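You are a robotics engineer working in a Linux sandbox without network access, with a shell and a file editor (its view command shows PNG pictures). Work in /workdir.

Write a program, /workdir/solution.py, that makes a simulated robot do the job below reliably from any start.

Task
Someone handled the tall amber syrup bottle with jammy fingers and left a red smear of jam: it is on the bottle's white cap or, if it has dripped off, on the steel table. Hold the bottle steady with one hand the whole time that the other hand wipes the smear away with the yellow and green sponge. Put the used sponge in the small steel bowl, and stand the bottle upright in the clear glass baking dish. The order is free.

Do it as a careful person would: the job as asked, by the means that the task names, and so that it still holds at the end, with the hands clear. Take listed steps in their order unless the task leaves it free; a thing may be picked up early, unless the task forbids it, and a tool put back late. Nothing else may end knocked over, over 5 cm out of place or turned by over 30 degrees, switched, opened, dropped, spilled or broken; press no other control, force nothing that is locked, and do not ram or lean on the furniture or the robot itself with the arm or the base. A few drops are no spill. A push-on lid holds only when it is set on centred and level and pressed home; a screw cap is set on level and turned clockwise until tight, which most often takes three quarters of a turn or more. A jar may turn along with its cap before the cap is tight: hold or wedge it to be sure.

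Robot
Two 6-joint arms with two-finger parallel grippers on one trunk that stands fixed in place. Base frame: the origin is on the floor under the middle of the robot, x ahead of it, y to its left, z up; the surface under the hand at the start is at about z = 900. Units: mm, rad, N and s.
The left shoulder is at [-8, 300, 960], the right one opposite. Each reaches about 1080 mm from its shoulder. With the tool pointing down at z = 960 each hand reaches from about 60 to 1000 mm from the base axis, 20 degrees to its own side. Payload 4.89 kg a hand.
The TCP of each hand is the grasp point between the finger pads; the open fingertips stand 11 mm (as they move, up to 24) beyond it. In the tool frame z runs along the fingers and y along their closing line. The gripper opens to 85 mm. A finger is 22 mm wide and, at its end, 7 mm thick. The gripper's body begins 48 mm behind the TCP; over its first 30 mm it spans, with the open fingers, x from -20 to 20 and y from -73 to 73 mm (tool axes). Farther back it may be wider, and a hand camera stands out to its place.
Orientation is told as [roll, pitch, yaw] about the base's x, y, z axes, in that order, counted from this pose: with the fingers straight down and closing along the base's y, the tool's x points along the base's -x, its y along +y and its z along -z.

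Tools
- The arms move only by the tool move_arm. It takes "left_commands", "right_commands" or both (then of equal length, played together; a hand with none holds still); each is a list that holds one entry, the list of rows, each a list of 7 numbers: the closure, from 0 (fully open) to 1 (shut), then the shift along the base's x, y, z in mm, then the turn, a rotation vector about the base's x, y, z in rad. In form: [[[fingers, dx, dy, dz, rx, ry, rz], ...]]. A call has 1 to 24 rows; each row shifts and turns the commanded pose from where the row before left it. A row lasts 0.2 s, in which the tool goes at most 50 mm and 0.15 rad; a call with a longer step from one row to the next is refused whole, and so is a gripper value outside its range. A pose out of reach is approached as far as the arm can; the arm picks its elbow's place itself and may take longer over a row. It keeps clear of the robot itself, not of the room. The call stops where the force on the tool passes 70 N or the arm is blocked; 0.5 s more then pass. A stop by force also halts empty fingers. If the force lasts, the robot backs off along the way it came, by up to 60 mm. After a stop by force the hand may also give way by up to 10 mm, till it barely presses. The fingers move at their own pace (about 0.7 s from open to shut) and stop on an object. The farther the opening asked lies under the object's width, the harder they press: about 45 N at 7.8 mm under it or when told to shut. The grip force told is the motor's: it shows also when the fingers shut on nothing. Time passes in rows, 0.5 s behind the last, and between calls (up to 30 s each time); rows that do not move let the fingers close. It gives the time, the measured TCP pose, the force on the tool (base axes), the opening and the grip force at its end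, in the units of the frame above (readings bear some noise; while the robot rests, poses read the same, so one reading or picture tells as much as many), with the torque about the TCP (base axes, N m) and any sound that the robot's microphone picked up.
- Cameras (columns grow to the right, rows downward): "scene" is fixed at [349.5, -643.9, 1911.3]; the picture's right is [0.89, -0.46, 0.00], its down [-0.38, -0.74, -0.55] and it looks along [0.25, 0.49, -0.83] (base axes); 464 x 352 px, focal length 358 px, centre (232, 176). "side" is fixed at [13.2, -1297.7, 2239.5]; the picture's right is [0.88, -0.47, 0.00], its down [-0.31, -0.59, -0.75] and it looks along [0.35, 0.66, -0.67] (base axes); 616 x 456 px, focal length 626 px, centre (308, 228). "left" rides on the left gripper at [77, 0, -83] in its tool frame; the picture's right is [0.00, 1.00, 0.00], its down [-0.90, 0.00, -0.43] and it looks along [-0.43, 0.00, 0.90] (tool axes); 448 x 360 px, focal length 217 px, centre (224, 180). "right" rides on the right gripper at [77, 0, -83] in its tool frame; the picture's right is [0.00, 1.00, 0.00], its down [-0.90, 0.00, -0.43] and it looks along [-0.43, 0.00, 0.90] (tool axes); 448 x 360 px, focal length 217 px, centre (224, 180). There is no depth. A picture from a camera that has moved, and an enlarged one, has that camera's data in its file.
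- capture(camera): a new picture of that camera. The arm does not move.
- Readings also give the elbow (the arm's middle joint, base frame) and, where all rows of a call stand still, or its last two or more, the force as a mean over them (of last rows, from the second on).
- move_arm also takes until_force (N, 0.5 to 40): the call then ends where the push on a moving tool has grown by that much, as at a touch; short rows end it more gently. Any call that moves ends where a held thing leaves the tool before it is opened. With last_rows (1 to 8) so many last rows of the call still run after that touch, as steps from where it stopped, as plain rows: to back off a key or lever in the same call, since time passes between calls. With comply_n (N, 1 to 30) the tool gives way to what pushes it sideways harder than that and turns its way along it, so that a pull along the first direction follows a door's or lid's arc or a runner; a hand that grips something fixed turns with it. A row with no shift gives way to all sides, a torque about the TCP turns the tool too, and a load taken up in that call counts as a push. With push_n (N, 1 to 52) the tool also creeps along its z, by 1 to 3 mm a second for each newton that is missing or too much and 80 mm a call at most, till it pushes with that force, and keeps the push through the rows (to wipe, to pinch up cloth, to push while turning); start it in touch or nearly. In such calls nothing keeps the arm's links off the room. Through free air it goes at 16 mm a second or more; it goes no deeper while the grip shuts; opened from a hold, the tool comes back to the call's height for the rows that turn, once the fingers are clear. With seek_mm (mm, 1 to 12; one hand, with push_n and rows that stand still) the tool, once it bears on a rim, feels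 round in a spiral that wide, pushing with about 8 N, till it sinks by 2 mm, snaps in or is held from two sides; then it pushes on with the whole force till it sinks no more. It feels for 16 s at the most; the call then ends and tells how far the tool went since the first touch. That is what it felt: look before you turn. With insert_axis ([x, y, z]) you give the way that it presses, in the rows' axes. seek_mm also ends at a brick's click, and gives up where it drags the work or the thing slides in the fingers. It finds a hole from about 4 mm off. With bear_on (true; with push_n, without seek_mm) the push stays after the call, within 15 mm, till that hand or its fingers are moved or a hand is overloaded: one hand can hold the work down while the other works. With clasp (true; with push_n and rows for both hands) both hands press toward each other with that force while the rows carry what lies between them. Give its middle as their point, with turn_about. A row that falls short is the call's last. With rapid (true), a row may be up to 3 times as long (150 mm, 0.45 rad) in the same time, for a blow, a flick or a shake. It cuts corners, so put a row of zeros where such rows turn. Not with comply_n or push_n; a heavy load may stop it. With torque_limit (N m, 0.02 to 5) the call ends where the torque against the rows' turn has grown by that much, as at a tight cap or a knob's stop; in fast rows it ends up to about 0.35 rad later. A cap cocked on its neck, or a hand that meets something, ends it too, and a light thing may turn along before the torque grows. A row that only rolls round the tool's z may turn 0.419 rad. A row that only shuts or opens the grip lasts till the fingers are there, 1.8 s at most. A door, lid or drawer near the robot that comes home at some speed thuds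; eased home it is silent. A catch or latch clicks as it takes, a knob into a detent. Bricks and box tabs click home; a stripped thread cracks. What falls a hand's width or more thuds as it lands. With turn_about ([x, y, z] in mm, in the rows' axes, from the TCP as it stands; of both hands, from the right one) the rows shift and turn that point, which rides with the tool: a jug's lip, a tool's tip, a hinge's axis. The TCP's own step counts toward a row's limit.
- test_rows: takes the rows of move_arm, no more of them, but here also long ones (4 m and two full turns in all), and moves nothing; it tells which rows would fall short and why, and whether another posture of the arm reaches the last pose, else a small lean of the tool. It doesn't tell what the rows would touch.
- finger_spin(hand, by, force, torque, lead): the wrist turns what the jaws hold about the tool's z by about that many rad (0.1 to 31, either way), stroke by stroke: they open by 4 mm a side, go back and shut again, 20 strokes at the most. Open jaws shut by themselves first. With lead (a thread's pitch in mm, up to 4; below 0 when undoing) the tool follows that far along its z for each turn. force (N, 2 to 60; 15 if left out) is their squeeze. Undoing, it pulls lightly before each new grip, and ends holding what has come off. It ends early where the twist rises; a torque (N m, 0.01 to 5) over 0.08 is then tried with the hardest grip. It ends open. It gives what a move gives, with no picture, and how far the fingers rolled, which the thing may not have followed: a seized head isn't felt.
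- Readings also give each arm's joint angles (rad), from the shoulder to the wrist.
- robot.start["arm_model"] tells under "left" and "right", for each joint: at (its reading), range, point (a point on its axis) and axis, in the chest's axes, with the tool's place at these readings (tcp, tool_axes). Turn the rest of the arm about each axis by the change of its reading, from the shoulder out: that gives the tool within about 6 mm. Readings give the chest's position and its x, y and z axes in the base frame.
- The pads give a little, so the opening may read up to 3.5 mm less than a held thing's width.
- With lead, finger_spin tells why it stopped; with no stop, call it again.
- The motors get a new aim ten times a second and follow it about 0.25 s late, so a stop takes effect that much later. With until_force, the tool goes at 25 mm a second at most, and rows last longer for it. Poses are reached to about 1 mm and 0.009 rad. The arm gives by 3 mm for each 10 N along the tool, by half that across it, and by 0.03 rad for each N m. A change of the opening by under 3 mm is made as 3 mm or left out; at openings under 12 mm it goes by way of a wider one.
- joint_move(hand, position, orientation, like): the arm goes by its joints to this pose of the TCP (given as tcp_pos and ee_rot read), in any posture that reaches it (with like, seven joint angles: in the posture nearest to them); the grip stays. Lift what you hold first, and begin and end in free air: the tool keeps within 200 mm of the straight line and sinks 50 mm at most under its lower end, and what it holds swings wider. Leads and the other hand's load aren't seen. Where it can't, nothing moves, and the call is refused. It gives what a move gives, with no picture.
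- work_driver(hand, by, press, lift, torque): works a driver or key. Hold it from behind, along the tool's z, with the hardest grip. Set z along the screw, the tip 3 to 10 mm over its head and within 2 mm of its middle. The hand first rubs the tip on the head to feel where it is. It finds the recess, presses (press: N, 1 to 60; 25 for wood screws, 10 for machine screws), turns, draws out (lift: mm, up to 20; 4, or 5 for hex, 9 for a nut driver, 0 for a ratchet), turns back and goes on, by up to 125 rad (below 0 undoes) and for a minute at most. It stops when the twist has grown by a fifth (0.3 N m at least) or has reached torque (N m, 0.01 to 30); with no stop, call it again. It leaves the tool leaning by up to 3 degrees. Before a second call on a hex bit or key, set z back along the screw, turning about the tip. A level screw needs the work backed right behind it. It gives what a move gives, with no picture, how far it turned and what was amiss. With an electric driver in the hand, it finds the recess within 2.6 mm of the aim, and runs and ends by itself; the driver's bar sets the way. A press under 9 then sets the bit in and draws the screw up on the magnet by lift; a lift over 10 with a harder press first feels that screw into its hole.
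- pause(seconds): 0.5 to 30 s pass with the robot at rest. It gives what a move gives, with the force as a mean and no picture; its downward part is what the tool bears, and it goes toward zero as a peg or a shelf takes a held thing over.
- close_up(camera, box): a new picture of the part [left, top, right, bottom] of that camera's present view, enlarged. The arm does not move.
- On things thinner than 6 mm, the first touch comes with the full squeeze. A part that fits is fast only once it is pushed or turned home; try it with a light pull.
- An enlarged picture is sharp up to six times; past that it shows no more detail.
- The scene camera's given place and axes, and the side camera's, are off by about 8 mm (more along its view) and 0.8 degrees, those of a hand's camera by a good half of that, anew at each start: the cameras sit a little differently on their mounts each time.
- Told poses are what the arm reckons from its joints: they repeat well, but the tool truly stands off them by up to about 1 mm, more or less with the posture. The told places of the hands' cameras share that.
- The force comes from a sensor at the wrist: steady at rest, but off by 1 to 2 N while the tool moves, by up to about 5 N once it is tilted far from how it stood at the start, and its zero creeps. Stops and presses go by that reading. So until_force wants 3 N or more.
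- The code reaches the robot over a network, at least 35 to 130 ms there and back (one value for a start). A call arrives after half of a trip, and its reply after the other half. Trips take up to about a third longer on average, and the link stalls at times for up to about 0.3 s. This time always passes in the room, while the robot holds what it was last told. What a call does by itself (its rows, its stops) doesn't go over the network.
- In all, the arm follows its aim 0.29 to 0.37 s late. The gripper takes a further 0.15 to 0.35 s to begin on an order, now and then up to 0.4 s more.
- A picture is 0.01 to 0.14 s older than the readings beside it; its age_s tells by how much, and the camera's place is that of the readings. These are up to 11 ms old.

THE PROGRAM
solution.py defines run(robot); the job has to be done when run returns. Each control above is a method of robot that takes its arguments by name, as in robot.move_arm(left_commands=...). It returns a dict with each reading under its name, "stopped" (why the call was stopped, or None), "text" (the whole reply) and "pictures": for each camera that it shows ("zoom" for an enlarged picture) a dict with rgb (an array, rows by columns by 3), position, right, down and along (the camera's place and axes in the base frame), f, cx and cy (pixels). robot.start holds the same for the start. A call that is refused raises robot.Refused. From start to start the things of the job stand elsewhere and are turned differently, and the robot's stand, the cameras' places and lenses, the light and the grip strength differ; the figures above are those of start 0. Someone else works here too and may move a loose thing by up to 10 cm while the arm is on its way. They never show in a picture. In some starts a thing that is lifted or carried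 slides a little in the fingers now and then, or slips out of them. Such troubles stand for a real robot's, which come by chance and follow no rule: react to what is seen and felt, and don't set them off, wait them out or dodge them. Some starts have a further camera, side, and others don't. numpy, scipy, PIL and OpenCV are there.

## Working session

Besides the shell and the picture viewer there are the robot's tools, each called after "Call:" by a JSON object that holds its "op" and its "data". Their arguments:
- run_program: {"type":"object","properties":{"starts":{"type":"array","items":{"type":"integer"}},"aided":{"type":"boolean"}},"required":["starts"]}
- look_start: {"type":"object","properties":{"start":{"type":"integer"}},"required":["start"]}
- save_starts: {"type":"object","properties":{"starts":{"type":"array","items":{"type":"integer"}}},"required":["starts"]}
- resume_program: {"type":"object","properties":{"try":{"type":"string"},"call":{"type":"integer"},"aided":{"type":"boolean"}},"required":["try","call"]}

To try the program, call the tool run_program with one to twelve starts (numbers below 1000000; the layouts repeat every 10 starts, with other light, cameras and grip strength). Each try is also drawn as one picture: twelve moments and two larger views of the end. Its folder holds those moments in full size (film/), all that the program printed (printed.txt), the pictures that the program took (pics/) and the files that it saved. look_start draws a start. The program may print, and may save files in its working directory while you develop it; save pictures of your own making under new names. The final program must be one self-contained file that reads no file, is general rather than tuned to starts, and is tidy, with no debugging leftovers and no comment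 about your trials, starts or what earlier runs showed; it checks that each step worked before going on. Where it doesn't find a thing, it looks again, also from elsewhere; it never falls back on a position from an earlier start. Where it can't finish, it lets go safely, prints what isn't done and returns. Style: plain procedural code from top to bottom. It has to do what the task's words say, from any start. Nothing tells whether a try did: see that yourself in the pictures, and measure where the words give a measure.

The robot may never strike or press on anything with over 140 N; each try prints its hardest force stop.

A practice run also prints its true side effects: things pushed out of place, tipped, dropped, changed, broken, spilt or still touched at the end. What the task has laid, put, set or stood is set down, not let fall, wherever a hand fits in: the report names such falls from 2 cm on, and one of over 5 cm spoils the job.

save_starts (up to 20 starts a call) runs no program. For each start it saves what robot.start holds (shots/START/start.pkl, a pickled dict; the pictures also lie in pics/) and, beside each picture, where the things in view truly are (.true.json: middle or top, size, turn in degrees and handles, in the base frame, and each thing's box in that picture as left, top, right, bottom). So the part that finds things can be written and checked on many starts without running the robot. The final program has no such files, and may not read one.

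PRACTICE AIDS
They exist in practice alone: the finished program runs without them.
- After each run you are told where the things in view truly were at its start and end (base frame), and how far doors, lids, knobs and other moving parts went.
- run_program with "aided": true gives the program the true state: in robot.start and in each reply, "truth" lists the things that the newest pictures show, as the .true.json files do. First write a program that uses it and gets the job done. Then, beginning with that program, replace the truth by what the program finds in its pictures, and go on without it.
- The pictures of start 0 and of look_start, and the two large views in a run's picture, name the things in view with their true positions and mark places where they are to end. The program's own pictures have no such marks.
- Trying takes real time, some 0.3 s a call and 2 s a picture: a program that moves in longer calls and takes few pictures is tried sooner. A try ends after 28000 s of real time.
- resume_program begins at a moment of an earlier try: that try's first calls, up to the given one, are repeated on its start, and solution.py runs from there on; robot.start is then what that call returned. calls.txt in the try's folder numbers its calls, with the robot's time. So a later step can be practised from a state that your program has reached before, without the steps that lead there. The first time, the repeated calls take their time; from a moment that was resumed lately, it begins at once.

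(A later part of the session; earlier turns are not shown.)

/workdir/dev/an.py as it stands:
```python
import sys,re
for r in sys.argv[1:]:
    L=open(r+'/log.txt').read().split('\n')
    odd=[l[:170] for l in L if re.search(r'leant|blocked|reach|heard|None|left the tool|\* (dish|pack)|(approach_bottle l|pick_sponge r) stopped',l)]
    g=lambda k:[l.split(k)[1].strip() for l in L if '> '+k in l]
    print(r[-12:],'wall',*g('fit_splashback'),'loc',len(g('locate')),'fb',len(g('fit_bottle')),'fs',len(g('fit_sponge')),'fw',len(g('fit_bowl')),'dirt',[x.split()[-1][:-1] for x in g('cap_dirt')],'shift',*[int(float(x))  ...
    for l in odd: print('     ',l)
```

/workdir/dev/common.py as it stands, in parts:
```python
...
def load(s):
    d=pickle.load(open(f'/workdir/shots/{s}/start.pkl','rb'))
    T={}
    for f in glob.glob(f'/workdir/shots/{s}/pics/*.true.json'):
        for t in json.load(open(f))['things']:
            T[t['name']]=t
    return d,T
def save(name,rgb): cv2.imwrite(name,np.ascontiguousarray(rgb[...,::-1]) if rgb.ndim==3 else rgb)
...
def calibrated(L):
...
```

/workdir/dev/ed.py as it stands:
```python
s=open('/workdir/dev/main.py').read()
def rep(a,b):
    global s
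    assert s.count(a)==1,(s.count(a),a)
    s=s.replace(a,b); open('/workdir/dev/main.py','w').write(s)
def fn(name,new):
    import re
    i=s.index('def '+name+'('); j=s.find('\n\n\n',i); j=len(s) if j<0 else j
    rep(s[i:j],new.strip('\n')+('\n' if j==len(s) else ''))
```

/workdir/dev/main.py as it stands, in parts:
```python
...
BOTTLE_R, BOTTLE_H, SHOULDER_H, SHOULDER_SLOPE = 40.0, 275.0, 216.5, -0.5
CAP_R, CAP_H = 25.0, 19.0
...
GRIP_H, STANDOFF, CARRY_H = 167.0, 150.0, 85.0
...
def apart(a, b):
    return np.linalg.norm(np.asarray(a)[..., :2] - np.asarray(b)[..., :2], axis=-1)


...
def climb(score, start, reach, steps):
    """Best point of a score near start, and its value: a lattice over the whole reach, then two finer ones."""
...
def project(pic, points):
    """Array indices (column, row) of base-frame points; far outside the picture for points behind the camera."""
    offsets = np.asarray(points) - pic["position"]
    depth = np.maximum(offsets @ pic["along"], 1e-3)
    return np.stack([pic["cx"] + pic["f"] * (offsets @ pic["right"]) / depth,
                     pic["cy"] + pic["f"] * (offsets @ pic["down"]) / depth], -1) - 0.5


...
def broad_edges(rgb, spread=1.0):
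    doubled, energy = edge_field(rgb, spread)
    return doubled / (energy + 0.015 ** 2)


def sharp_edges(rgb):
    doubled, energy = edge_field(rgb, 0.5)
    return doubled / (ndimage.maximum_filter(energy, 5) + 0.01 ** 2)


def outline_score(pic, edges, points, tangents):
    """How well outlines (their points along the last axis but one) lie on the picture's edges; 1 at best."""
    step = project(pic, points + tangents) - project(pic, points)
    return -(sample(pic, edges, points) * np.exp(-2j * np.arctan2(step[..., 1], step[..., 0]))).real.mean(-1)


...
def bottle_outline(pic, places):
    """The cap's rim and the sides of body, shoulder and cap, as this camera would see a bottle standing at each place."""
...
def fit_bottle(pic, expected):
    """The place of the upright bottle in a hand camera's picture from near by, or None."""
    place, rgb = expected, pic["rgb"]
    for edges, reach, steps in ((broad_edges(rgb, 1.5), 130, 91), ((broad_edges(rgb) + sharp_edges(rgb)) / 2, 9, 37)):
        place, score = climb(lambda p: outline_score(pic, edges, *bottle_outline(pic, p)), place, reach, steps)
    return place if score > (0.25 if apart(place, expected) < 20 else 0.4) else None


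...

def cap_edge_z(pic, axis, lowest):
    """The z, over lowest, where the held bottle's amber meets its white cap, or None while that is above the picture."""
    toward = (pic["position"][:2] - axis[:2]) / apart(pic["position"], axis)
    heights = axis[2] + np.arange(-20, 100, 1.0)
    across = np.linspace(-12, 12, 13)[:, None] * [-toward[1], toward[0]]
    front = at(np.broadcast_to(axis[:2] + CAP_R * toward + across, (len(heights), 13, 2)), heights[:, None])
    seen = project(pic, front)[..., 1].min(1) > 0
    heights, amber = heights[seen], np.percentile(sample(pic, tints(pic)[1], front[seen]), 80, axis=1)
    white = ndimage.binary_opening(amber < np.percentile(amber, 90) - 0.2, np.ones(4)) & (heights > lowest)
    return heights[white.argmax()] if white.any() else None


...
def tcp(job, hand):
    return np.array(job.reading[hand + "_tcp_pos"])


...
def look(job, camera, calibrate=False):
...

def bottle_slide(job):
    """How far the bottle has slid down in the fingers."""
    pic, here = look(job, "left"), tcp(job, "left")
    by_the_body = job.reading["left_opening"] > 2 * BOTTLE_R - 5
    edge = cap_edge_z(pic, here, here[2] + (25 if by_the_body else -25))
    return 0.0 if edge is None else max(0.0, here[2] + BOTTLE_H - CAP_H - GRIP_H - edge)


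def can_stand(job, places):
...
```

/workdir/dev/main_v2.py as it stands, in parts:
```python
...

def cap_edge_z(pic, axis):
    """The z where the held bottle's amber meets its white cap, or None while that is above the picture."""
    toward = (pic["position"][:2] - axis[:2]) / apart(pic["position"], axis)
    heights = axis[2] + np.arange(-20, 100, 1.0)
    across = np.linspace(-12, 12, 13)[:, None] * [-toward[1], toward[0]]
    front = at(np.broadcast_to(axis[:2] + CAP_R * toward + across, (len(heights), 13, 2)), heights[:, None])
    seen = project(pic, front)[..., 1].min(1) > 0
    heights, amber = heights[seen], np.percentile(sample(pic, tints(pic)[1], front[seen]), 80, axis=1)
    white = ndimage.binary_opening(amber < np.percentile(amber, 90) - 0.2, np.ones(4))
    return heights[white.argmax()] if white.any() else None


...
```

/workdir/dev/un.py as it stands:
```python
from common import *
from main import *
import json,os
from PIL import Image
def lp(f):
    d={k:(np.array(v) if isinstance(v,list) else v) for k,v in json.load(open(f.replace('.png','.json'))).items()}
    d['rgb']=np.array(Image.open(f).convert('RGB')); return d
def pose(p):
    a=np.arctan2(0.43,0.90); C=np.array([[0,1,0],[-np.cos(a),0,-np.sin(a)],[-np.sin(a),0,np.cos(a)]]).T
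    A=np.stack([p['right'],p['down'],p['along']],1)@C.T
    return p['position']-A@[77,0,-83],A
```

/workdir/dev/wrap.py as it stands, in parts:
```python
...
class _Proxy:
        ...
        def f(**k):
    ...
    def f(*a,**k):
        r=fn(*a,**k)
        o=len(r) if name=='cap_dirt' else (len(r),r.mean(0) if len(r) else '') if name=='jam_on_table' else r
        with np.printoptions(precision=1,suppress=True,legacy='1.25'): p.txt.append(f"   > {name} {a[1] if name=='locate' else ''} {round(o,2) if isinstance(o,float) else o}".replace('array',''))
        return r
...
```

Call:
{"op": "run_program", "data": {"starts": [0,1,2,3,4,5,6,7,8,9,15,16], "aided": true}}

```text
start 0: the program ran to its end; ended at 319 s after 194 calls; force stops 0; side effects: none; picture: runs/019_start0/film.png
truly, at the start (base frame, mm): corn syrup bottle middle [540.0, 0.0, 1037.0], turned -90.0 degrees; bench sponge middle [745.0, -285.0, 916.0]; prep bowl middle [528.0, -461.0, 930.0], turned 49.0 degrees; glass baking dish middle [789.0, 68.0, 928.0], turned 93.0 degrees
truly, at the end (base frame, mm): corn syrup bottle middle [791.0, 71.0, 1040.0], turned -73.0 degrees; bench sponge middle [528.0, -460.0, 938.0]; prep bowl middle [528.0, -461.0, 930.0], turned 49.0 degrees; glass baking dish middle [789.0, 68.0, 928.0], turned 93.0 degrees
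truly, parts that move: wall cabinet right door turns from 0 (shut) to 100 (open) degrees: 0 at the start, 0 to 0 on the way, 0 at the end; steel table top drawer slides from 0 (shut) to 420 (open) mm: 0 at the start, 0 to 0 on the way, 0 at the end; steel table second drawer slides from 0 (shut) to 420 (open) mm: 0 at the start, 0 to 0 on the way, 0 at the end
scenario drop ['left', 'stand_bottle', 'carry_bottle', 4]
Done: the smear is wiped away, the sponge lies in the bowl and the bottle stands in the dish.

start 1: the program ran to its end; ended at 383 s after 228 calls; force stops 0; side effects: none; picture: runs/019_start1/film.png
truly, at the start (base frame, mm): corn syrup bottle middle [555.0, -13.0, 1037.0], turned -40.0 degrees; bench sponge middle [649.0, -307.0, 916.0]; prep bowl middle [745.0, -158.0, 930.0], turned 173.0 degrees; glass baking dish middle [695.0, 266.0, 928.0], turned 178.0 degrees
truly, at the end (base frame, mm): corn syrup bottle middle [691.0, 269.0, 1040.0], turned -4.0 degrees; bench sponge middle [744.0, -156.0, 938.0]; prep bowl middle [745.0, -158.0, 930.0], turned 173.0 degrees; glass baking dish middle [695.0, 266.0, 928.0], turned 178.0 degrees; coffee filter pack middle [785.0, 535.0, 964.0], turned 0.0 degrees
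truly, parts that move: wall cabinet right door turns from 0 (shut) to 100 (open) degrees: 0 at the start, 0 to 0 on the way, 0 at the end
scenario drop ['left', 'stand_bottle', 'carry_bottle', 5]
Done: the smear is wiped away, the sponge lies in the bowl and the bottle stands in the dish.

start 2: the program ran to its end; ended at 397 s after 250 calls; force stops 0; side effects: none; picture: runs/019_start2/film.png
truly, at the start (base frame, mm): corn syrup bottle middle [529.0, 8.0, 1037.0], turned 58.0 degrees; bench sponge middle [598.0, -391.0, 916.0]; prep bowl middle [744.0, -435.0, 930.0], turned -109.0 degrees; glass baking dish middle [746.0, 258.0, 928.0], turned -97.0 degrees
truly, at the end (base frame, mm): corn syrup bottle middle [753.0, 249.0, 1040.0], turned 85.0 degrees; bench sponge middle [744.0, -434.0, 938.0]; prep bowl middle [744.0, -435.0, 930.0], turned -109.0 degrees; glass baking dish middle [747.0, 259.0, 928.0], turned -97.0 degrees; coffee filter pack middle [785.0, 535.0, 964.0], turned 0.0 degrees
truly, parts that move: wall cabinet right door turns from 0 (shut) to 100 (open) degrees: 0 at the start, 0 to 0 on the way, 0 at the end
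scenario drop ['left', 'stand_bottle', 'carry_bottle', 5]
Not done: standing the bottle in the dish (the bottle didn't come to stand in the dish).

start 3: the program ran to its end; ended at 381 s after 226 calls; force stops 0; side effects: none; picture: runs/019_start3/film.png
truly, at the start (base frame, mm): corn syrup bottle middle [607.0, 4.0, 1037.0], turned -14.0 degrees; bench sponge middle [578.0, -264.0, 916.0]; prep bowl middle [849.0, -218.0, 930.0], turned -75.0 degrees; glass baking dish middle [733.0, 280.0, 928.0], turned -5.0 degrees
truly, at the end (base frame, mm): corn syrup bottle middle [739.0, 285.0, 1040.0], turned 11.0 degrees; bench sponge middle [848.0, -217.0, 939.0]; prep bowl middle [849.0, -218.0, 930.0], turned -75.0 degrees; glass baking dish middle [733.0, 280.0, 928.0], turned -5.0 degrees; coffee filter pack middle [835.0, 535.0, 964.0], turned 0.0 degrees
truly, parts that move: wall cabinet right door turns from 0 (shut) to 100 (open) degrees: 0 at the start, 0 to 0 on the way, 0 at the end
scenario shove [(700, 30)]
Done: the smear is wiped away, the sponge lies in the bowl and the bottle stands in the dish.

start 4: the program ran to its end; ended at 319 s after 192 calls; force stops 0; side effects: none; picture: runs/019_start4/film.png
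truly, at the start (base frame, mm): corn syrup bottle middle [544.0, 35.0, 1037.0], turned -59.0 degrees; bench sponge middle [439.0, -115.0, 916.0]; prep bowl middle [731.0, -262.0, 930.0], turned -94.0 degrees; glass baking dish middle [677.0, 299.0, 928.0], turned 76.0 degrees
truly, at the end (base frame, mm): corn syrup bottle middle [672.0, 293.0, 1040.0], turned -34.0 degrees; bench sponge middle [729.0, -261.0, 938.0]; prep bowl middle [730.0, -262.0, 930.0], turned -94.0 degrees; glass baking dish middle [677.0, 299.0, 928.0], turned 76.0 degrees
truly, parts that move: wall cabinet right door turns from 0 (shut) to 100 (open) degrees: 0 at the start, 0 to 0 on the way, 0 at the end
scenario drop ['right', 'wipe_cap', 'travel', 5]
Done: the smear is wiped away, the sponge lies in the bowl and the bottle stands in the dish.

start 5: the program ran to its end; ended at 316 s after 188 calls; force stops 0; side effects: none; picture: runs/019_start5/film.png
truly, at the start (base frame, mm): corn syrup bottle middle [537.0, -18.0, 1037.0], turned 57.0 degrees; bench sponge middle [804.0, -233.0, 916.0]; prep bowl middle [672.0, -480.0, 930.0], turned -47.0 degrees; glass baking dish middle [654.0, 249.0, 928.0], turned 156.0 degrees
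truly, at the end (base frame, mm): corn syrup bottle middle [659.0, 245.0, 1040.0], turned 83.0 degrees; bench sponge middle [669.0, -480.0, 938.0]; prep bowl middle [670.0, -480.0, 930.0], turned -47.0 degrees; glass baking dish middle [654.0, 249.0, 928.0], turned 156.0 degrees
truly, parts that move: wall cabinet right door turns from 0 (shut) to 100 (open) degrees: 0 at the start, 0 to 0 on the way, 0 at the end
scenario drop ['right', 'wipe_cap', 'scrub', 2]
Done: the smear is wiped away, the sponge lies in the bowl and the bottle stands in the dish.

start 6: the program ran to its end; ended at 300 s after 179 calls; force stops 0; side effects: none; picture: runs/019_start6/film.png
truly, at the start (base frame, mm): corn syrup bottle middle [489.0, -19.0, 1037.0], turned 142.0 degrees; bench sponge middle [345.0, -197.0, 916.0]; prep bowl middle [573.0, -303.0, 930.0], turned 114.0 degrees; glass baking dish middle [734.0, 223.0, 928.0], turned -101.0 degrees
truly, at the end (base frame, mm): corn syrup bottle middle [733.0, 221.0, 1040.0], turned 173.0 degrees; bench sponge middle [572.0, -303.0, 938.0]; prep bowl middle [573.0, -303.0, 930.0], turned 114.0 degrees; glass baking dish middle [734.0, 223.0, 928.0], turned -101.0 degrees; coffee filter pack middle [735.0, 535.0, 964.0], turned 0.0 degrees
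truly, parts that move: wall cabinet right door turns from 0 (shut) to 100 (open) degrees: 0 at the start, 0 to 0 on the way, 0 at the end
scenario table [(520, -110)]
Done: the smear is wiped away, the sponge lies in the bowl and the bottle stands in the dish.

start 7: the program ran to its end; ended at 388 s after 227 calls; force stops 0; side effects: none; picture: runs/019_start7/film.png
truly, at the start (base frame, mm): corn syrup bottle middle [540.0, 50.0, 1037.0], turned -90.0 degrees; bench sponge middle [562.0, -88.0, 916.0]; prep bowl middle [766.0, -270.0, 930.0], turned 47.0 degrees; glass baking dish middle [764.0, 192.0, 928.0], turned -95.0 degrees
truly, at the end (base frame, mm): corn syrup bottle middle [755.0, 196.0, 1040.0], turned -70.0 degrees; bench sponge middle [764.0, -268.0, 938.0]; prep bowl middle [765.0, -269.0, 930.0], turned 47.0 degrees; glass baking dish middle [764.0, 192.0, 928.0], turned -95.0 degrees
truly, parts that move: wall cabinet right door turns from 0 (shut) to 100 (open) degrees: 0 at the start, 0 to 0 on the way, 0 at the end
scenario shove [(540, 150)]
Done: the smear is wiped away, the sponge lies in the bowl and the bottle stands in the dish.

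start 8: the program ran to its end; ended at 284 s after 170 calls; force stops 0; side effects: none; picture: runs/019_start8/film.png
truly, at the start (base frame, mm): corn syrup bottle middle [472.0, -5.0, 1037.0], turned 32.0 degrees; bench sponge middle [731.0, -153.0, 916.0]; prep bowl middle [798.0, -325.0, 930.0], turned -92.0 degrees; glass baking dish middle [615.0, 266.0, 928.0], turned -94.0 degrees
truly, at the end (base frame, mm): corn syrup bottle middle [613.0, 259.0, 1040.0], turned 70.0 degrees; bench sponge middle [798.0, -325.0, 937.0]; prep bowl middle [798.0, -325.0, 930.0], turned -92.0 degrees; glass baking dish middle [615.0, 266.0, 928.0], turned -94.0 degrees
truly, parts that move: wall cabinet right door turns from 0 (shut) to 100 (open) degrees: 0 at the start, 0 to 0 on the way, 0 at the end
scenario table [(560, -40)]
Done: the smear is wiped away, the sponge lies in the bowl and the bottle stands in the dish.

start 9: the program ran to its end; ended at 308 s after 173 calls; force stops 0; side effects: none; picture: runs/019_start9/film.png
truly, at the start (base frame, mm): corn syrup bottle middle [478.0, -14.0, 1037.0], turned 34.0 degrees; bench sponge middle [490.0, -166.0, 916.0]; prep bowl middle [535.0, -495.0, 930.0], turned 49.0 degrees; glass baking dish middle [635.0, 232.0, 928.0], turned -158.0 degrees
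truly, at the end (base frame, mm): corn syrup bottle middle [630.0, 232.0, 1040.0], turned 66.0 degrees; bench sponge middle [534.0, -498.0, 940.0]; prep bowl middle [535.0, -494.0, 930.0], turned 49.0 degrees; glass baking dish middle [635.0, 232.0, 928.0], turned -158.0 degrees
truly, parts that move: wall cabinet right door turns from 0 (shut) to 100 (open) degrees: 0 at the start, 0 to 0 on the way, 0 at the end
scenario early [{'bottle': (60, -60), 'sponge': (70, -60), 'bowl': (60, 70)}]
Done: the smear is wiped away, the sponge lies in the bowl and the bottle stands in the dish.

start 15: the program ran to its end; ended at 259 s after 157 calls; force stops 0; side effects: none; picture: runs/019_start15/film.png
truly, at the start (base frame, mm): corn syrup bottle middle [537.0, -18.0, 1037.0], turned 57.0 degrees; bench sponge middle [804.0, -233.0, 916.0]; prep bowl middle [672.0, -480.0, 930.0], turned -47.0 degrees; glass baking dish middle [654.0, 249.0, 928.0], turned 156.0 degrees
truly, at the end (base frame, mm): corn syrup bottle middle [654.0, 248.0, 1040.0], turned 82.0 degrees; bench sponge middle [670.0, -480.0, 939.0]; prep bowl middle [670.0, -480.0, 930.0], turned -47.0 degrees; glass baking dish middle [654.0, 249.0, 928.0], turned 156.0 degrees
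truly, parts that move: wall cabinet right door turns from 0 (shut) to 100 (open) degrees: 0 at the start, 0 to 0 on the way, 0 at the end
scenario none []
Done: the smear is wiped away, the sponge lies in the bowl and the bottle stands in the dish.

start 16: the program ran to its end; ended at 314 s after 180 calls; force stops 0; side effects: none; picture: runs/019_start16/film.png
truly, at the start (base frame, mm): corn syrup bottle middle [489.0, -19.0, 1037.0], turned 142.0 degrees; bench sponge middle [345.0, -197.0, 916.0]; prep bowl middle [573.0, -303.0, 930.0], turned 114.0 degrees; glass baking dish middle [734.0, 223.0, 928.0], turned -101.0 degrees
truly, at the end (base frame, mm): corn syrup bottle middle [740.0, 224.0, 1040.0], turned 172.0 degrees; bench sponge middle [572.0, -303.0, 938.0]; prep bowl middle [573.0, -303.0, 930.0], turned 114.0 degrees; glass baking dish middle [734.0, 223.0, 928.0], turned -101.0 degrees; coffee filter pack middle [735.0, 535.0, 964.0], turned 0.0 degrees
truly, parts that move: wall cabinet right door turns from 0 (shut) to 100 (open) degrees: 0 at the start, 0 to 0 on the way, 0 at the end
scenario none []
Done: the smear is wiped away, the sponge lies in the bowl and the bottle stands in the dish.
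```

```bash
cd /workdir && grep -A150 "DROP" runs/019_start2/log.txt | cut -c1-210
```

```text
   !! DROP
237.0 carry_bottle l - [587.9, 73.7, 1156.3] [0.2, -3.6, 9.6] 53.3 35.1 []
   * bottle -> [590.0, 66.0, 1039.0] 4 rel [2, -8, -117]
   > bottle_slide  70.0
240.4 carry_bottle l - [588.5, 74.2, 1196.3] [0.0, -2.7, -9.7] 48.7 37.4 []
   * bottle -> [595.0, 70.0, 1073.0] 1 rel [7, -4, -123]
   > bottle_slide  74.0
243.1 carry_bottle l - [588.5, 74.7, 1226.2] [-0.2, -2.4, -9.2] 48.7 37.8 []
   * bottle -> [597.0, 71.0, 1103.0] 0 rel [8, -4, -123]
   > bottle_slide  75.0
247.5 carry_bottle l - [627.3, 119.0, 1226.2] [0.0, -2.8, -8.5] 48.7 37.1 []
   * bottle -> [636.0, 115.0, 1103.0] 0 rel [9, -4, -123]
   > bottle_slide  75.0
251.9 carry_bottle l - [665.4, 161.7, 1226.2] [-0.2, -2.9, -8.4] 48.7 38.3 []
   * bottle -> [674.0, 158.0, 1103.0] 0 rel [8, -4, -123]
   > bottle_slide  75.0
256.2 carry_bottle l - [705.1, 205.6, 1225.6] [-0.5, -2.5, -8.4] 48.7 37.1 []
   * bottle -> [714.0, 203.0, 1103.0] 0 rel [9, -3, -123]
   > bottle_slide  75.0
261.5 lower_bottle l stopped in row 17 (left hand): the force on the tool changed by as much as was asked; the commanded pose now l [705.6, 206.2, 1163.7] [0.6, -2.1, -4.6] 48.7 37.0 []
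   * bottle -> [715.0, 204.0, 1041.0] 0 rel [9, -2, -123]
   > bottle_slide  75.0
   > lower_bottle  21.7
264.6 carry_bottle l - [704.5, 206.1, 1225.0] [-0.2, -2.4, -9.2] 48.7 37.0 []
267.8 carry_bottle l - [744.4, 249.8, 1226.4] [-0.1, -2.3, -8.5] 48.7 36.5 []
   * bottle -> [753.0, 248.0, 1103.0] 0 rel [9, -2, -123]
   > bottle_slide  75.0
271.0 travel r - [411.9, -99.6, 1345.4] [-0.3, -0.5, 1.4] 72.0 0.1 []
   > locate dish [741.  250.    1.5]
   > bottle_slide  75.0
286.5 lower_bottle l stopped in row 17 (left hand): the force on the tool changed by as much as was asked; the commanded pose now l [744.6, 250.1, 1163.5] [0.1, -1.9, -4.2] 48.7 37.2 []
   * bottle -> [754.0, 248.0, 1040.0] 0 rel [9, -2, -124]
   > bottle_slide  75.0
   > lower_bottle  21.5
289.7 travel r - [411.6, -230.0, 1345.3] [-1.0, 0.2, 1.8] 72.0 0.0 []
   > bottle_slide  75.0
294.3 travel r - [412.4, -99.9, 1345.0] [-0.3, 0.2, 1.7] 72.0 0.1 []
   > locate dish [741.  250.    1.5]
   > bottle_slide  75.0
306.6 lower_bottle l stopped in row 3 (left hand): the force on the tool changed by as much as was asked; the commanded pose now li [744.3, 250.5, 1163.4] [1.2, -2.3, -4.4] 48.7 37.8 []
   > bottle_slide  75.0
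   > lower_bottle  21.4
310.0 travel r - [411.9, -229.4, 1346.0] [-0.4, 0.5, 1.3] 72.0 0.1 []
   > bottle_slide  75.0
314.6 travel r - [412.0, -100.1, 1344.4] [-0.6, -0.4, 1.3] 72.0 0.0 []
   > locate dish [741.  250.    1.5]
   > bottle_slide  75.0
326.2 lower_bottle l stopped in row 3 (left hand): the force on the tool changed by as much as was asked; the commanded pose now li [744.1, 250.4, 1163.4] [-0.1, -2.1, -4.5] 48.7 37.5 []
   > bottle_slide  75.0
   > lower_bottle  21.4
329.3 travel r - [412.3, -229.4, 1344.8] [-0.4, -0.2, 1.5] 72.0 0.0 []
   > bottle_slide  75.0
334.1 travel r - [411.5, -99.9, 1344.8] [-0.4, -0.5, 1.4] 72.0 0.0 []
   > locate dish [741.  247.    1.5]
   > bottle_slide  75.0
346.2 lower_bottle l stopped in row 3 (left hand): the force on the tool changed by as much as was asked; the commanded pose now li [744.2, 250.0, 1163.4] [-0.9, -1.5, -2.5] 48.7 37.0 []
   > bottle_slide  75.0
   > lower_bottle  21.4
349.4 travel r - [411.5, -229.8, 1345.1] [-1.0, 0.4, 1.4] 72.0 0.0 []
   > bottle_slide  75.0
353.9 travel r - [412.5, -100.3, 1344.8] [-0.8, -0.5, 1.5] 72.0 0.1 []
   > locate dish [741.  250.    1.4]
   > bottle_slide  75.0
365.4 lower_bottle l stopped in row 3 (left hand): the force on the tool changed by as much as was asked; the commanded pose now li [744.4, 250.3, 1163.4] [0.2, -1.9, -3.8] 48.7 36.7 []
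   > bottle_slide  75.0
   > lower_bottle  21.4
368.5 travel r - [411.3, -229.7, 1344.9] [-0.6, -0.1, 1.7] 72.0 0.2 []
   > bottle_slide  75.0
373.1 travel r - [412.2, -99.5, 1344.6] [-0.7, -0.4, 1.7] 72.0 0.1 []
   > locate dish [741.  250.    1.5]
   > bottle_slide  75.0
385.0 lower_bottle l stopped in row 3 (left hand): the force on the tool changed by as much as was asked; the commanded pose now li [744.4, 250.0, 1163.4] [-0.5, -1.9, -3.8] 48.7 36.4 []
   > bottle_slide  75.0
   > lower_bottle  21.4
387.4 lower_bottle l stopped in row 3 (left hand): the force on the tool changed by as much as was asked; the commanded pose now li [744.1, 250.5, 1163.4] [0.2, -2.2, -3.8] 48.7 36.9 []
   > bottle_slide  75.0
   > lower_bottle  21.4
390.6 set_opening l - [743.8, 249.7, 1163.6] [0.0, -2.3, 3.7] 85.2 0.0 []
395.0 withdraw_left l - [598.4, 286.9, 1163.4] [0.2, -2.2, 4.0] 85.2 0.0 []
396.6 withdraw_left l - [598.0, 286.9, 1250.0] [0.1, -2.2, 3.5] 85.2 0.1 []
```

```bash
cd /workdir && python3 dev/an.py runs/019_* | cut -c1-260
```

```text
s/019_start0 wall 914.0 loc 6 fb 11 fs 3 fw 3 dirt ['233', ''] shift 1 3 2 2 | slides 0 0 0 0 84 84 0 0 0 0 0 0 0 0 | low 2.1 2.7
s/019_start1 wall 913.0 loc 6 fb 16 fs 3 fw 2 dirt ['230', ''] shift 2 3 2 | slides 0 26 25 0 0 0 0 83 83 0 0 0 0 0 0 0 0 0 | low 0.3 3.5 3.1
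/019_start15 wall 910.0 loc 6 fb 6 fs 3 fw 2 dirt ['236', ''] shift 0 0 2 | slides 0 0 0 0 0 0 0 0 0 0 | low 3.9
/019_start16 wall 861.0 loc 6 fb 12 fs 3 fw 2 dirt ['235', ''] shift 1 -1 1 | slides 0 0 0 0 0 0 0 0 0 0 | low 2.5
s/019_start2 wall 912.0 loc 10 fb 5 fs 3 fw 2 dirt ['233', ''] shift 1 2 1 | slides 0 0 0 0 70 74 75 75 75 75 75 75 75 75 75 75 75 75 75 75 75 75 75 75 75 75 75 75 75 75 | low 21.7 21.5 21.4 21.4 21.4 21.4 21.4 21.4
s/019_start3 wall 961.0 loc 6 fb 13 fs 3 fw 2 dirt ['232', ''] shift 0 1 0 | slides 0 0 0 0 0 0 0 0 0 0 0 0 0 0 0 0 0 0 0 0 0 0 0 | low 0.2 -0.4 2.7
s/019_start4 wall 910.0 loc 7 fb 6 fs 5 fw 2 dirt ['237', '237', ''] shift 0 1 2 2 | slides 0 0 0 0 0 0 0 0 0 0 | low 3.3
s/019_start5 wall 910.0 loc 6 fb 6 fs 5 fw 2 dirt ['235', '275', ''] shift 1 0 1 1 | slides 0 0 0 0 0 0 0 0 0 0 | low 3.2
s/019_start6 wall 861.0 loc 6 fb 6 fs 3 fw 3 dirt [] shift 1 0 0 0 | slides 0 0 0 0 0 0 0 0 2 2 2 2 2 2 2 2 | low -0.1 6.5
s/019_start7 wall 908.0 loc 7 fb 13 fs 3 fw 2 dirt ['235', ''] shift 0 0 0 | slides 0 0 0 0 0 0 0 0 0 0 0 0 0 0 0 0 0 0 0 0 0 | low 0.2 0.1 3.7
         > fit_bottle  None
s/019_start8 wall 856.0 loc 6 fb 6 fs 3 fw 2 dirt [] shift 0 1 0 | slides 0 0 0 0 0 0 0 2 2 1 1 1 2 1 1 2 | low 0.5 6.2
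s/019_start9 wall 860.0 loc 6 fb 8 fs 3 fw 3 dirt ['234', ''] shift 1 0 1 0 | slides 0 0 0 0 0 0 0 0 0 0 | low 3.3
```

```bash
cd /workdir/dev && python3 - <<'E'
from ed import *
rep('''def cap_edge_z(pic, axis, lowest):
    """The z, over lowest, where the held bottle's amber meets its white cap, or None while that is above the picture."""''',
'''def cap_edge_z(pic, axis):
    """The z where the amber meets the cap of a bottle held by its body, or None while that is above the picture."""''')
rep('(heights > lowest)','(heights > axis[2] + 25)')
fn('bottle_slide','''
def bottle_slide(job):
    """How far the bottle has slid down in the fingers. Once they are past its body, their opening tells it."""
    edge, opening = cap_edge_z(look(job, "left"), tcp(job, "left")), job.reading["left_opening"]
    if opening < 2 * BOTTLE_R - 5:
        return np.interp(opening / 2, [CAP_R, BOTTLE_R], [BOTTLE_H - CAP_H / 2, SHOULDER_H + 10]) - GRIP_H
    return 0.0 if edge is None else max(0.0, tcp(job, "left")[2] + BOTTLE_H - CAP_H - GRIP_H - edge)
''')
E
cd ..; sed -n 8,52p runs/019_start16/log.txt | cut -c1-200; echo; grep -B6 -A14 "fit_bottle  None" runs/019_start7/log.txt | cut -c1-200; echo; grep -A14 "DROP" runs/019_start0/log.txt | cut -c1-200;  grep -B3 -A12 "bottle_slide  26" runs/019_start1/log.txt | cut -c1-200
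```

```text
   > locate bowl [ 579. -302.]
   > locate sponge [ 348. -182.]
   > jam_on_table  (0, '')
   > jam_on_cap  True
24.1 take_bottle l - [419.6, 190.0, 1299.3] [1.7, -0.2, 5.4] 85.1 0.0 []
25.8 approach_bottle l - [387.8, 91.4, 1250.3] [1.5, -0.4, 5.9] 85.1 0.0 []
   > fit_bottle  [488.5 -19.5]
35.8 approach_bottle l - [384.7, 88.1, 1067.6] [1.5, 0.2, 5.7] 85.1 0.1 []
   > fit_bottle  [487.5 -18.2]
40.2 approach_bottle l - [415.0, 56.5, 1066.7] [1.1, 0.2, 5.5] 85.1 0.0 []
   > fit_bottle  [488.2 -18.9]
44.1 approach_bottle l - [439.6, 31.8, 1066.7] [1.2, 0.4, 5.6] 85.1 0.1 []
   > fit_bottle  [488.6 -19.3]
48.3 approach_bottle l - [460.6, 9.5, 1067.6] [1.6, 0.2, 6.0] 85.1 0.0 []
   > fit_bottle  [495.8 -29.3]
51.8 set_opening l - [460.7, 9.6, 1067.5] [1.4, 0.5, 5.9] 85.1 0.2 []
55.5 withdraw_left l - [384.2, 88.5, 1067.3] [1.7, -0.2, 5.5] 85.1 0.1 []
57.8 withdraw_left l - [384.5, 89.0, 1249.7] [1.5, 0.0, 4.8] 85.1 0.0 []
   > fit_bottle  [487.4 -17.7]
60.0 approach_bottle l - [383.6, 89.8, 1250.6] [1.5, 0.3, 5.5] 85.1 0.1 []
   > fit_bottle  [488.6 -18.8]
70.2 approach_bottle l - [384.1, 88.7, 1067.1] [1.2, 0.2, 6.0] 85.1 0.1 []
   > fit_bottle  [486.9 -17.6]
74.6 approach_bottle l - [413.9, 58.1, 1066.9] [1.5, 0.5, 5.3] 85.1 0.2 []
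   > fit_bottle  [488.  -18.6]
78.7 approach_bottle l - [440.1, 31.6, 1066.7] [1.7, 0.4, 5.5] 85.1 0.1 []
   > fit_bottle  [489.1 -19.3]
82.7 approach_bottle l - [461.1, 9.2, 1067.2] [1.3, 0.8, 5.2] 85.1 0.1 []
   > fit_bottle  [488.9 -18.8]
86.2 approach_bottle l - [471.4, -0.8, 1067.4] [1.2, 0.7, 5.6] 85.1 0.0 []
89.2 approach_bottle l - [489.1, -18.5, 1066.2] [1.1, -0.1, 5.5] 85.1 0.1 []
92.1 set_opening l - [488.6, -18.5, 1066.4] [0.0, 0.1, 6.1] 78.4 32.7 []
94.0 travel r - [360.9, -229.6, 1345.5] [1.3, -0.3, -0.3] 85.1 0.1 []
   > jam_on_cap  True
   > jam_on_table  (0, '')
   > make_room  0.0
96.3 travel r - [360.7, -248.5, 1345.4] [0.5, 0.5, -0.4] 85.1 0.0 []
97.5 travel r - [380.5, -248.4, 1345.3] [-0.7, 0.1, -0.4] 85.1 0.1 []
101.0 travel r - [380.1, -249.2, 1014.7] [0.3, 0.1, 0.3] 85.1 0.1 []
102.1 travel r - [347.9, -248.2, 1014.5] [0.2, -0.1, -0.4] 85.1 0.0 []
103.3 travel r - [347.6, -182.0, 1015.0] [0.1, -0.9, -0.1] 85.1 0.0 []
   > fit_sponge  (([ 346.4, -196.5]), 1.2555815175378644, ([90., 60., 32.]))
   > make_room  1.26
105.8 travel r - [347.6, -248.5, 1015.5] [0.2, 0.2, -0.3] 85.1 0.0 []
108.5 travel r - [347.5, -248.3, 1014.8] [0.3, 0.3, 0.1] 85.1 0.0 []

   !! SHOVED
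92.8 approach_bottle l - [415.7, 143.9, 1250.2] [-2.2, -2.8, 5.7] 85.1 0.0 []
   > fit_bottle  [538.3 149.1]
96.6 set_opening l - [415.6, 143.8, 1250.2] [-2.0, -2.5, 5.4] 85.1 0.1 []
98.8 withdraw_left l - [415.6, 143.8, 1250.2] [-2.1, -2.5, 5.6] 85.1 0.1 []
99.8 withdraw_left l - [415.6, 143.8, 1250.3] [-1.9, -2.5, 5.7] 85.1 0.0 []
   > fit_bottle  None
103.5 travel r - [407.5, -99.7, 1345.0] [-0.8, -0.3, 0.6] 85.1 0.0 []
   > locate bottle [537. 148.]
107.1 approach_bottle l - [391.6, 184.4, 1249.3] [-1.4, -1.1, 6.1] 85.1 0.0 []
   > fit_bottle  [537.9 149.7]
117.7 approach_bottle l - [393.0, 186.2, 1067.1] [-2.2, -0.9, 7.1] 85.1 0.0 []
   > fit_bottle  [543.  149.8]
123.1 approach_bottle l - [440.8, 175.5, 1066.9] [-2.8, -1.1, 6.6] 85.1 0.1 []
   > fit_bottle  [540.6 150.1]
127.7 approach_bottle l - [473.1, 166.6, 1066.4] [-2.3, -1.1, 6.8] 85.1 0.0 []
   > fit_bottle  [540.5 150.2]
132.2 approach_bottle l - [501.9, 159.8, 1067.6] [-2.0, -1.1, 6.3] 85.1 0.1 []
   > fit_bottle  [540.8 149.9]
136.3 approach_bottle l - [516.4, 155.7, 1066.9] [-2.4, -1.7, 5.9] 85.1 0.0 []
139.5 approach_bottle l - [540.8, 150.2, 1066.9] [-2.3, -1.3, 6.3] 85.1 0.0 []

   !! DROP
220.2 carry_bottle l stopped in row 4 (left hand): the force on the tool changed by as much as was asked; the commanded pose now li [609.7, 19.9, 1153.6] [3.5, -0.4, 0.8] 53.9 42.2 []
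221.1 carry_bottle l - [604.0, 17.9, 1153.1] [4.2, 0.0, 0.3] 53.9 41.8 []
   * bottle -> [602.0, 19.0, 1038.0] 0 rel [-2, 1, -115]
   > bottle_slide  84.0
223.4 lower_bottle l stopped in row 3 (left hand): the force on the tool changed by as much as was asked; the commanded pose now li [603.5, 18.1, 1153.1] [3.8, 0.0, -1.3] 53.9 42.2 []
   > bottle_slide  84.0
   > lower_bottle  2.1
226.5 set_opening l - [603.5, 18.2, 1153.1] [4.3, 0.5, -2.4] 85.1 0.0 []
231.0 withdraw_left l - [479.1, 101.1, 1152.7] [4.4, 0.4, -2.4] 85.1 0.1 []
232.5 withdraw_left l - [478.5, 101.2, 1249.8] [4.3, 0.2, -2.8] 85.1 0.2 []
233.3 approach_bottle l - [483.1, 106.6, 1250.0] [3.7, 0.1, -1.9] 85.1 0.1 []
   > fit_bottle  [598.1  20.6]
243.6 approach_bottle l - [476.0, 108.6, 1067.0] [4.0, 0.8, -2.2] 85.1 0.1 []
   > fit_bottle  [603.   16.6]
   > bottle_slide  0.0
214.1 carry_bottle l - [555.0, -12.8, 1111.2] [0.0, -0.8, -10.1] 78.7 43.3 []
   * bottle -> [555.0, -13.0, 1056.0] 1 rel [0, 0, -55]
   > bottle_slide  26.0
217.3 lower_bottle l stopped in row 7 (left hand): the force on the tool changed by as much as was asked; the commanded pose now li [555.5, -13.3, 1093.3] [0.5, -1.0, -6.7] 78.7 42.8 []
   * bottle -> [555.0, -13.0, 1038.0] 0 rel [0, 0, -55]
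   > bottle_slide  25.0
   > lower_bottle  0.3
220.6 set_opening l - [555.5, -12.9, 1093.3] [0.2, -0.3, 2.5] 85.1 0.1 []
225.1 withdraw_left l - [442.6, 87.3, 1092.8] [0.3, -0.8, 2.5] 85.1 0.1 []
227.2 withdraw_left l - [443.0, 87.1, 1250.6] [1.1, -1.1, 2.4] 85.1 0.0 []
228.1 approach_bottle l - [444.1, 87.3, 1250.6] [0.4, -0.7, 2.2] 85.1 0.1 []
   * bottle -> [556.0, -14.0, 1037.0] 0
   > fit_bottle  [553.9 -14.9]
238.7 approach_bottle l - [442.6, 85.8, 1067.4] [0.2, -0.8, 3.0] 85.1 0.1 []
   > fit_bottle  [555.1 -14.4]
```

```bash
cd /workdir/dev && cat > t22.py <<'E'
from un import *
from multiprocessing import Pool
def plain(pic,edges,p): return outline_score(pic,edges,*bottle_outline(pic,p))
R=pickle.load(open('ap.pkl','rb'))
D=[(r,k,x[0],x[1]) for r,o in R for k,x in enumerate(o) if '9_start' not in r and k>=3]
for r in sorted(glob.glob('/workdir/runs/019_*')):
    for p in calibrated(pickle.load(open(r+'/log.pkl','rb'))):
        c=np.array(p['T']['bottle']['centre'][:2])
        if p['tag']=='approach_bottle' and apart(p['st']['left_tcp_pos'],c)<50: D.append((r[-9:],4,{k:v for k,v in p.items() if k not in('T','st')},c))
def one(i):
    r,k,p,c=D[i]; rng=np.random.default_rng(i); out=[]
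    B=broad_edges(p['rgb'],1.5); M=(broad_edges(p['rgb'])+sharp_edges(p['rgb']))/2
    for n in range(8):
        st=c+rng.normal(0,2,2)
        x0,s0=climb(lambda x:plain(p,B,x),st,130,91)
        a=climb(lambda x:plain(p,M,x),x0,9,37); b=climb(lambda x:plain(p,M,x),st,9,37); m=max(a,b,key=lambda f:f[1])
        out.append((r,k,apart(x0,c),apart(a[0],c),apart(m[0],c),a[1],m[1]))
    return out
O=sum(Pool(2).map(one,range(len(D))),[])
print(len(O))
for o in O:
    if max(o[3:5])>5: print(o[:2],np.array(o[2:5]),round(o[5],2),round(o[6],2))
print(max(o[4] for o in O),min(o[6] for o in O))
E
time python3 t22.py
```

```text
528
('9_start16', 4) [ 4.8 12.6 12.6] 0.36 0.36
('9_start16', 4) [ 4.7 12.6 12.6] 0.36 0.36
('9_start16', 4) [ 4.7 12.6 12.6] 0.36 0.36
('9_start16', 4) [ 4.6 12.7 12.7] 0.36 0.36
('9_start16', 4) [ 4.7 12.6 12.6] 0.36 0.36
('9_start16', 4) [ 4.6 12.7 12.7] 0.36 0.36
('9_start16', 4) [ 4.6 12.6 12.6] 0.36 0.36
('9_start16', 4) [ 4.5 12.6 12.6] 0.36 0.36
12.668454220506398 0.3587928741857117
real	2m9.865s
user	3m12.521s
sys	0m12.115s
```

```bash
cd /workdir/dev && python3 - <<'E'
from un import *
P=[p for p in calibrated(pickle.load(open('/workdir/runs/019_start16/log.pkl','rb'))) if p['tag']=='approach_bottle']
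q=P[4]; c=np.array([489,-19.])
im=cv2.resize(q['rgb'],None,fx=3,fy=3,interpolation=cv2.INTER_CUBIC)
e=(sharp_edges(q['rgb'])+broad_edges(q['rgb']))/2; E=cv2.resize((np.clip(abs(e),0,1)*255).astype(np.uint8),None,fx=3,fy=3,interpolation=cv2.INTER_CUBIC); E=np.dstack([E]*3)
for pl,col in ((fit_bottle(q,c),(255,0,0)),(climb(lambda x:outline_score(q,e,*bottle_outline(q,x)),c,3,25)[0],(0,255,255))):
    print(pl,outline_score(q,e,*bottle_outline(q,pl[None])).round(3)*100)
    for u in project(q,bottle_outline(q,pl[None])[0][0]):
        for i in (im,E): cv2.circle(i,tuple(np.round(u*3+1).astype(int).tolist()),3,col,-1)
save('o.png',np.hstack([im[:,380:980],E[:,380:980]]))
E
```

```text
[494.9 -30.1] [36.2]
[488.9 -21. ] [35.2]
```

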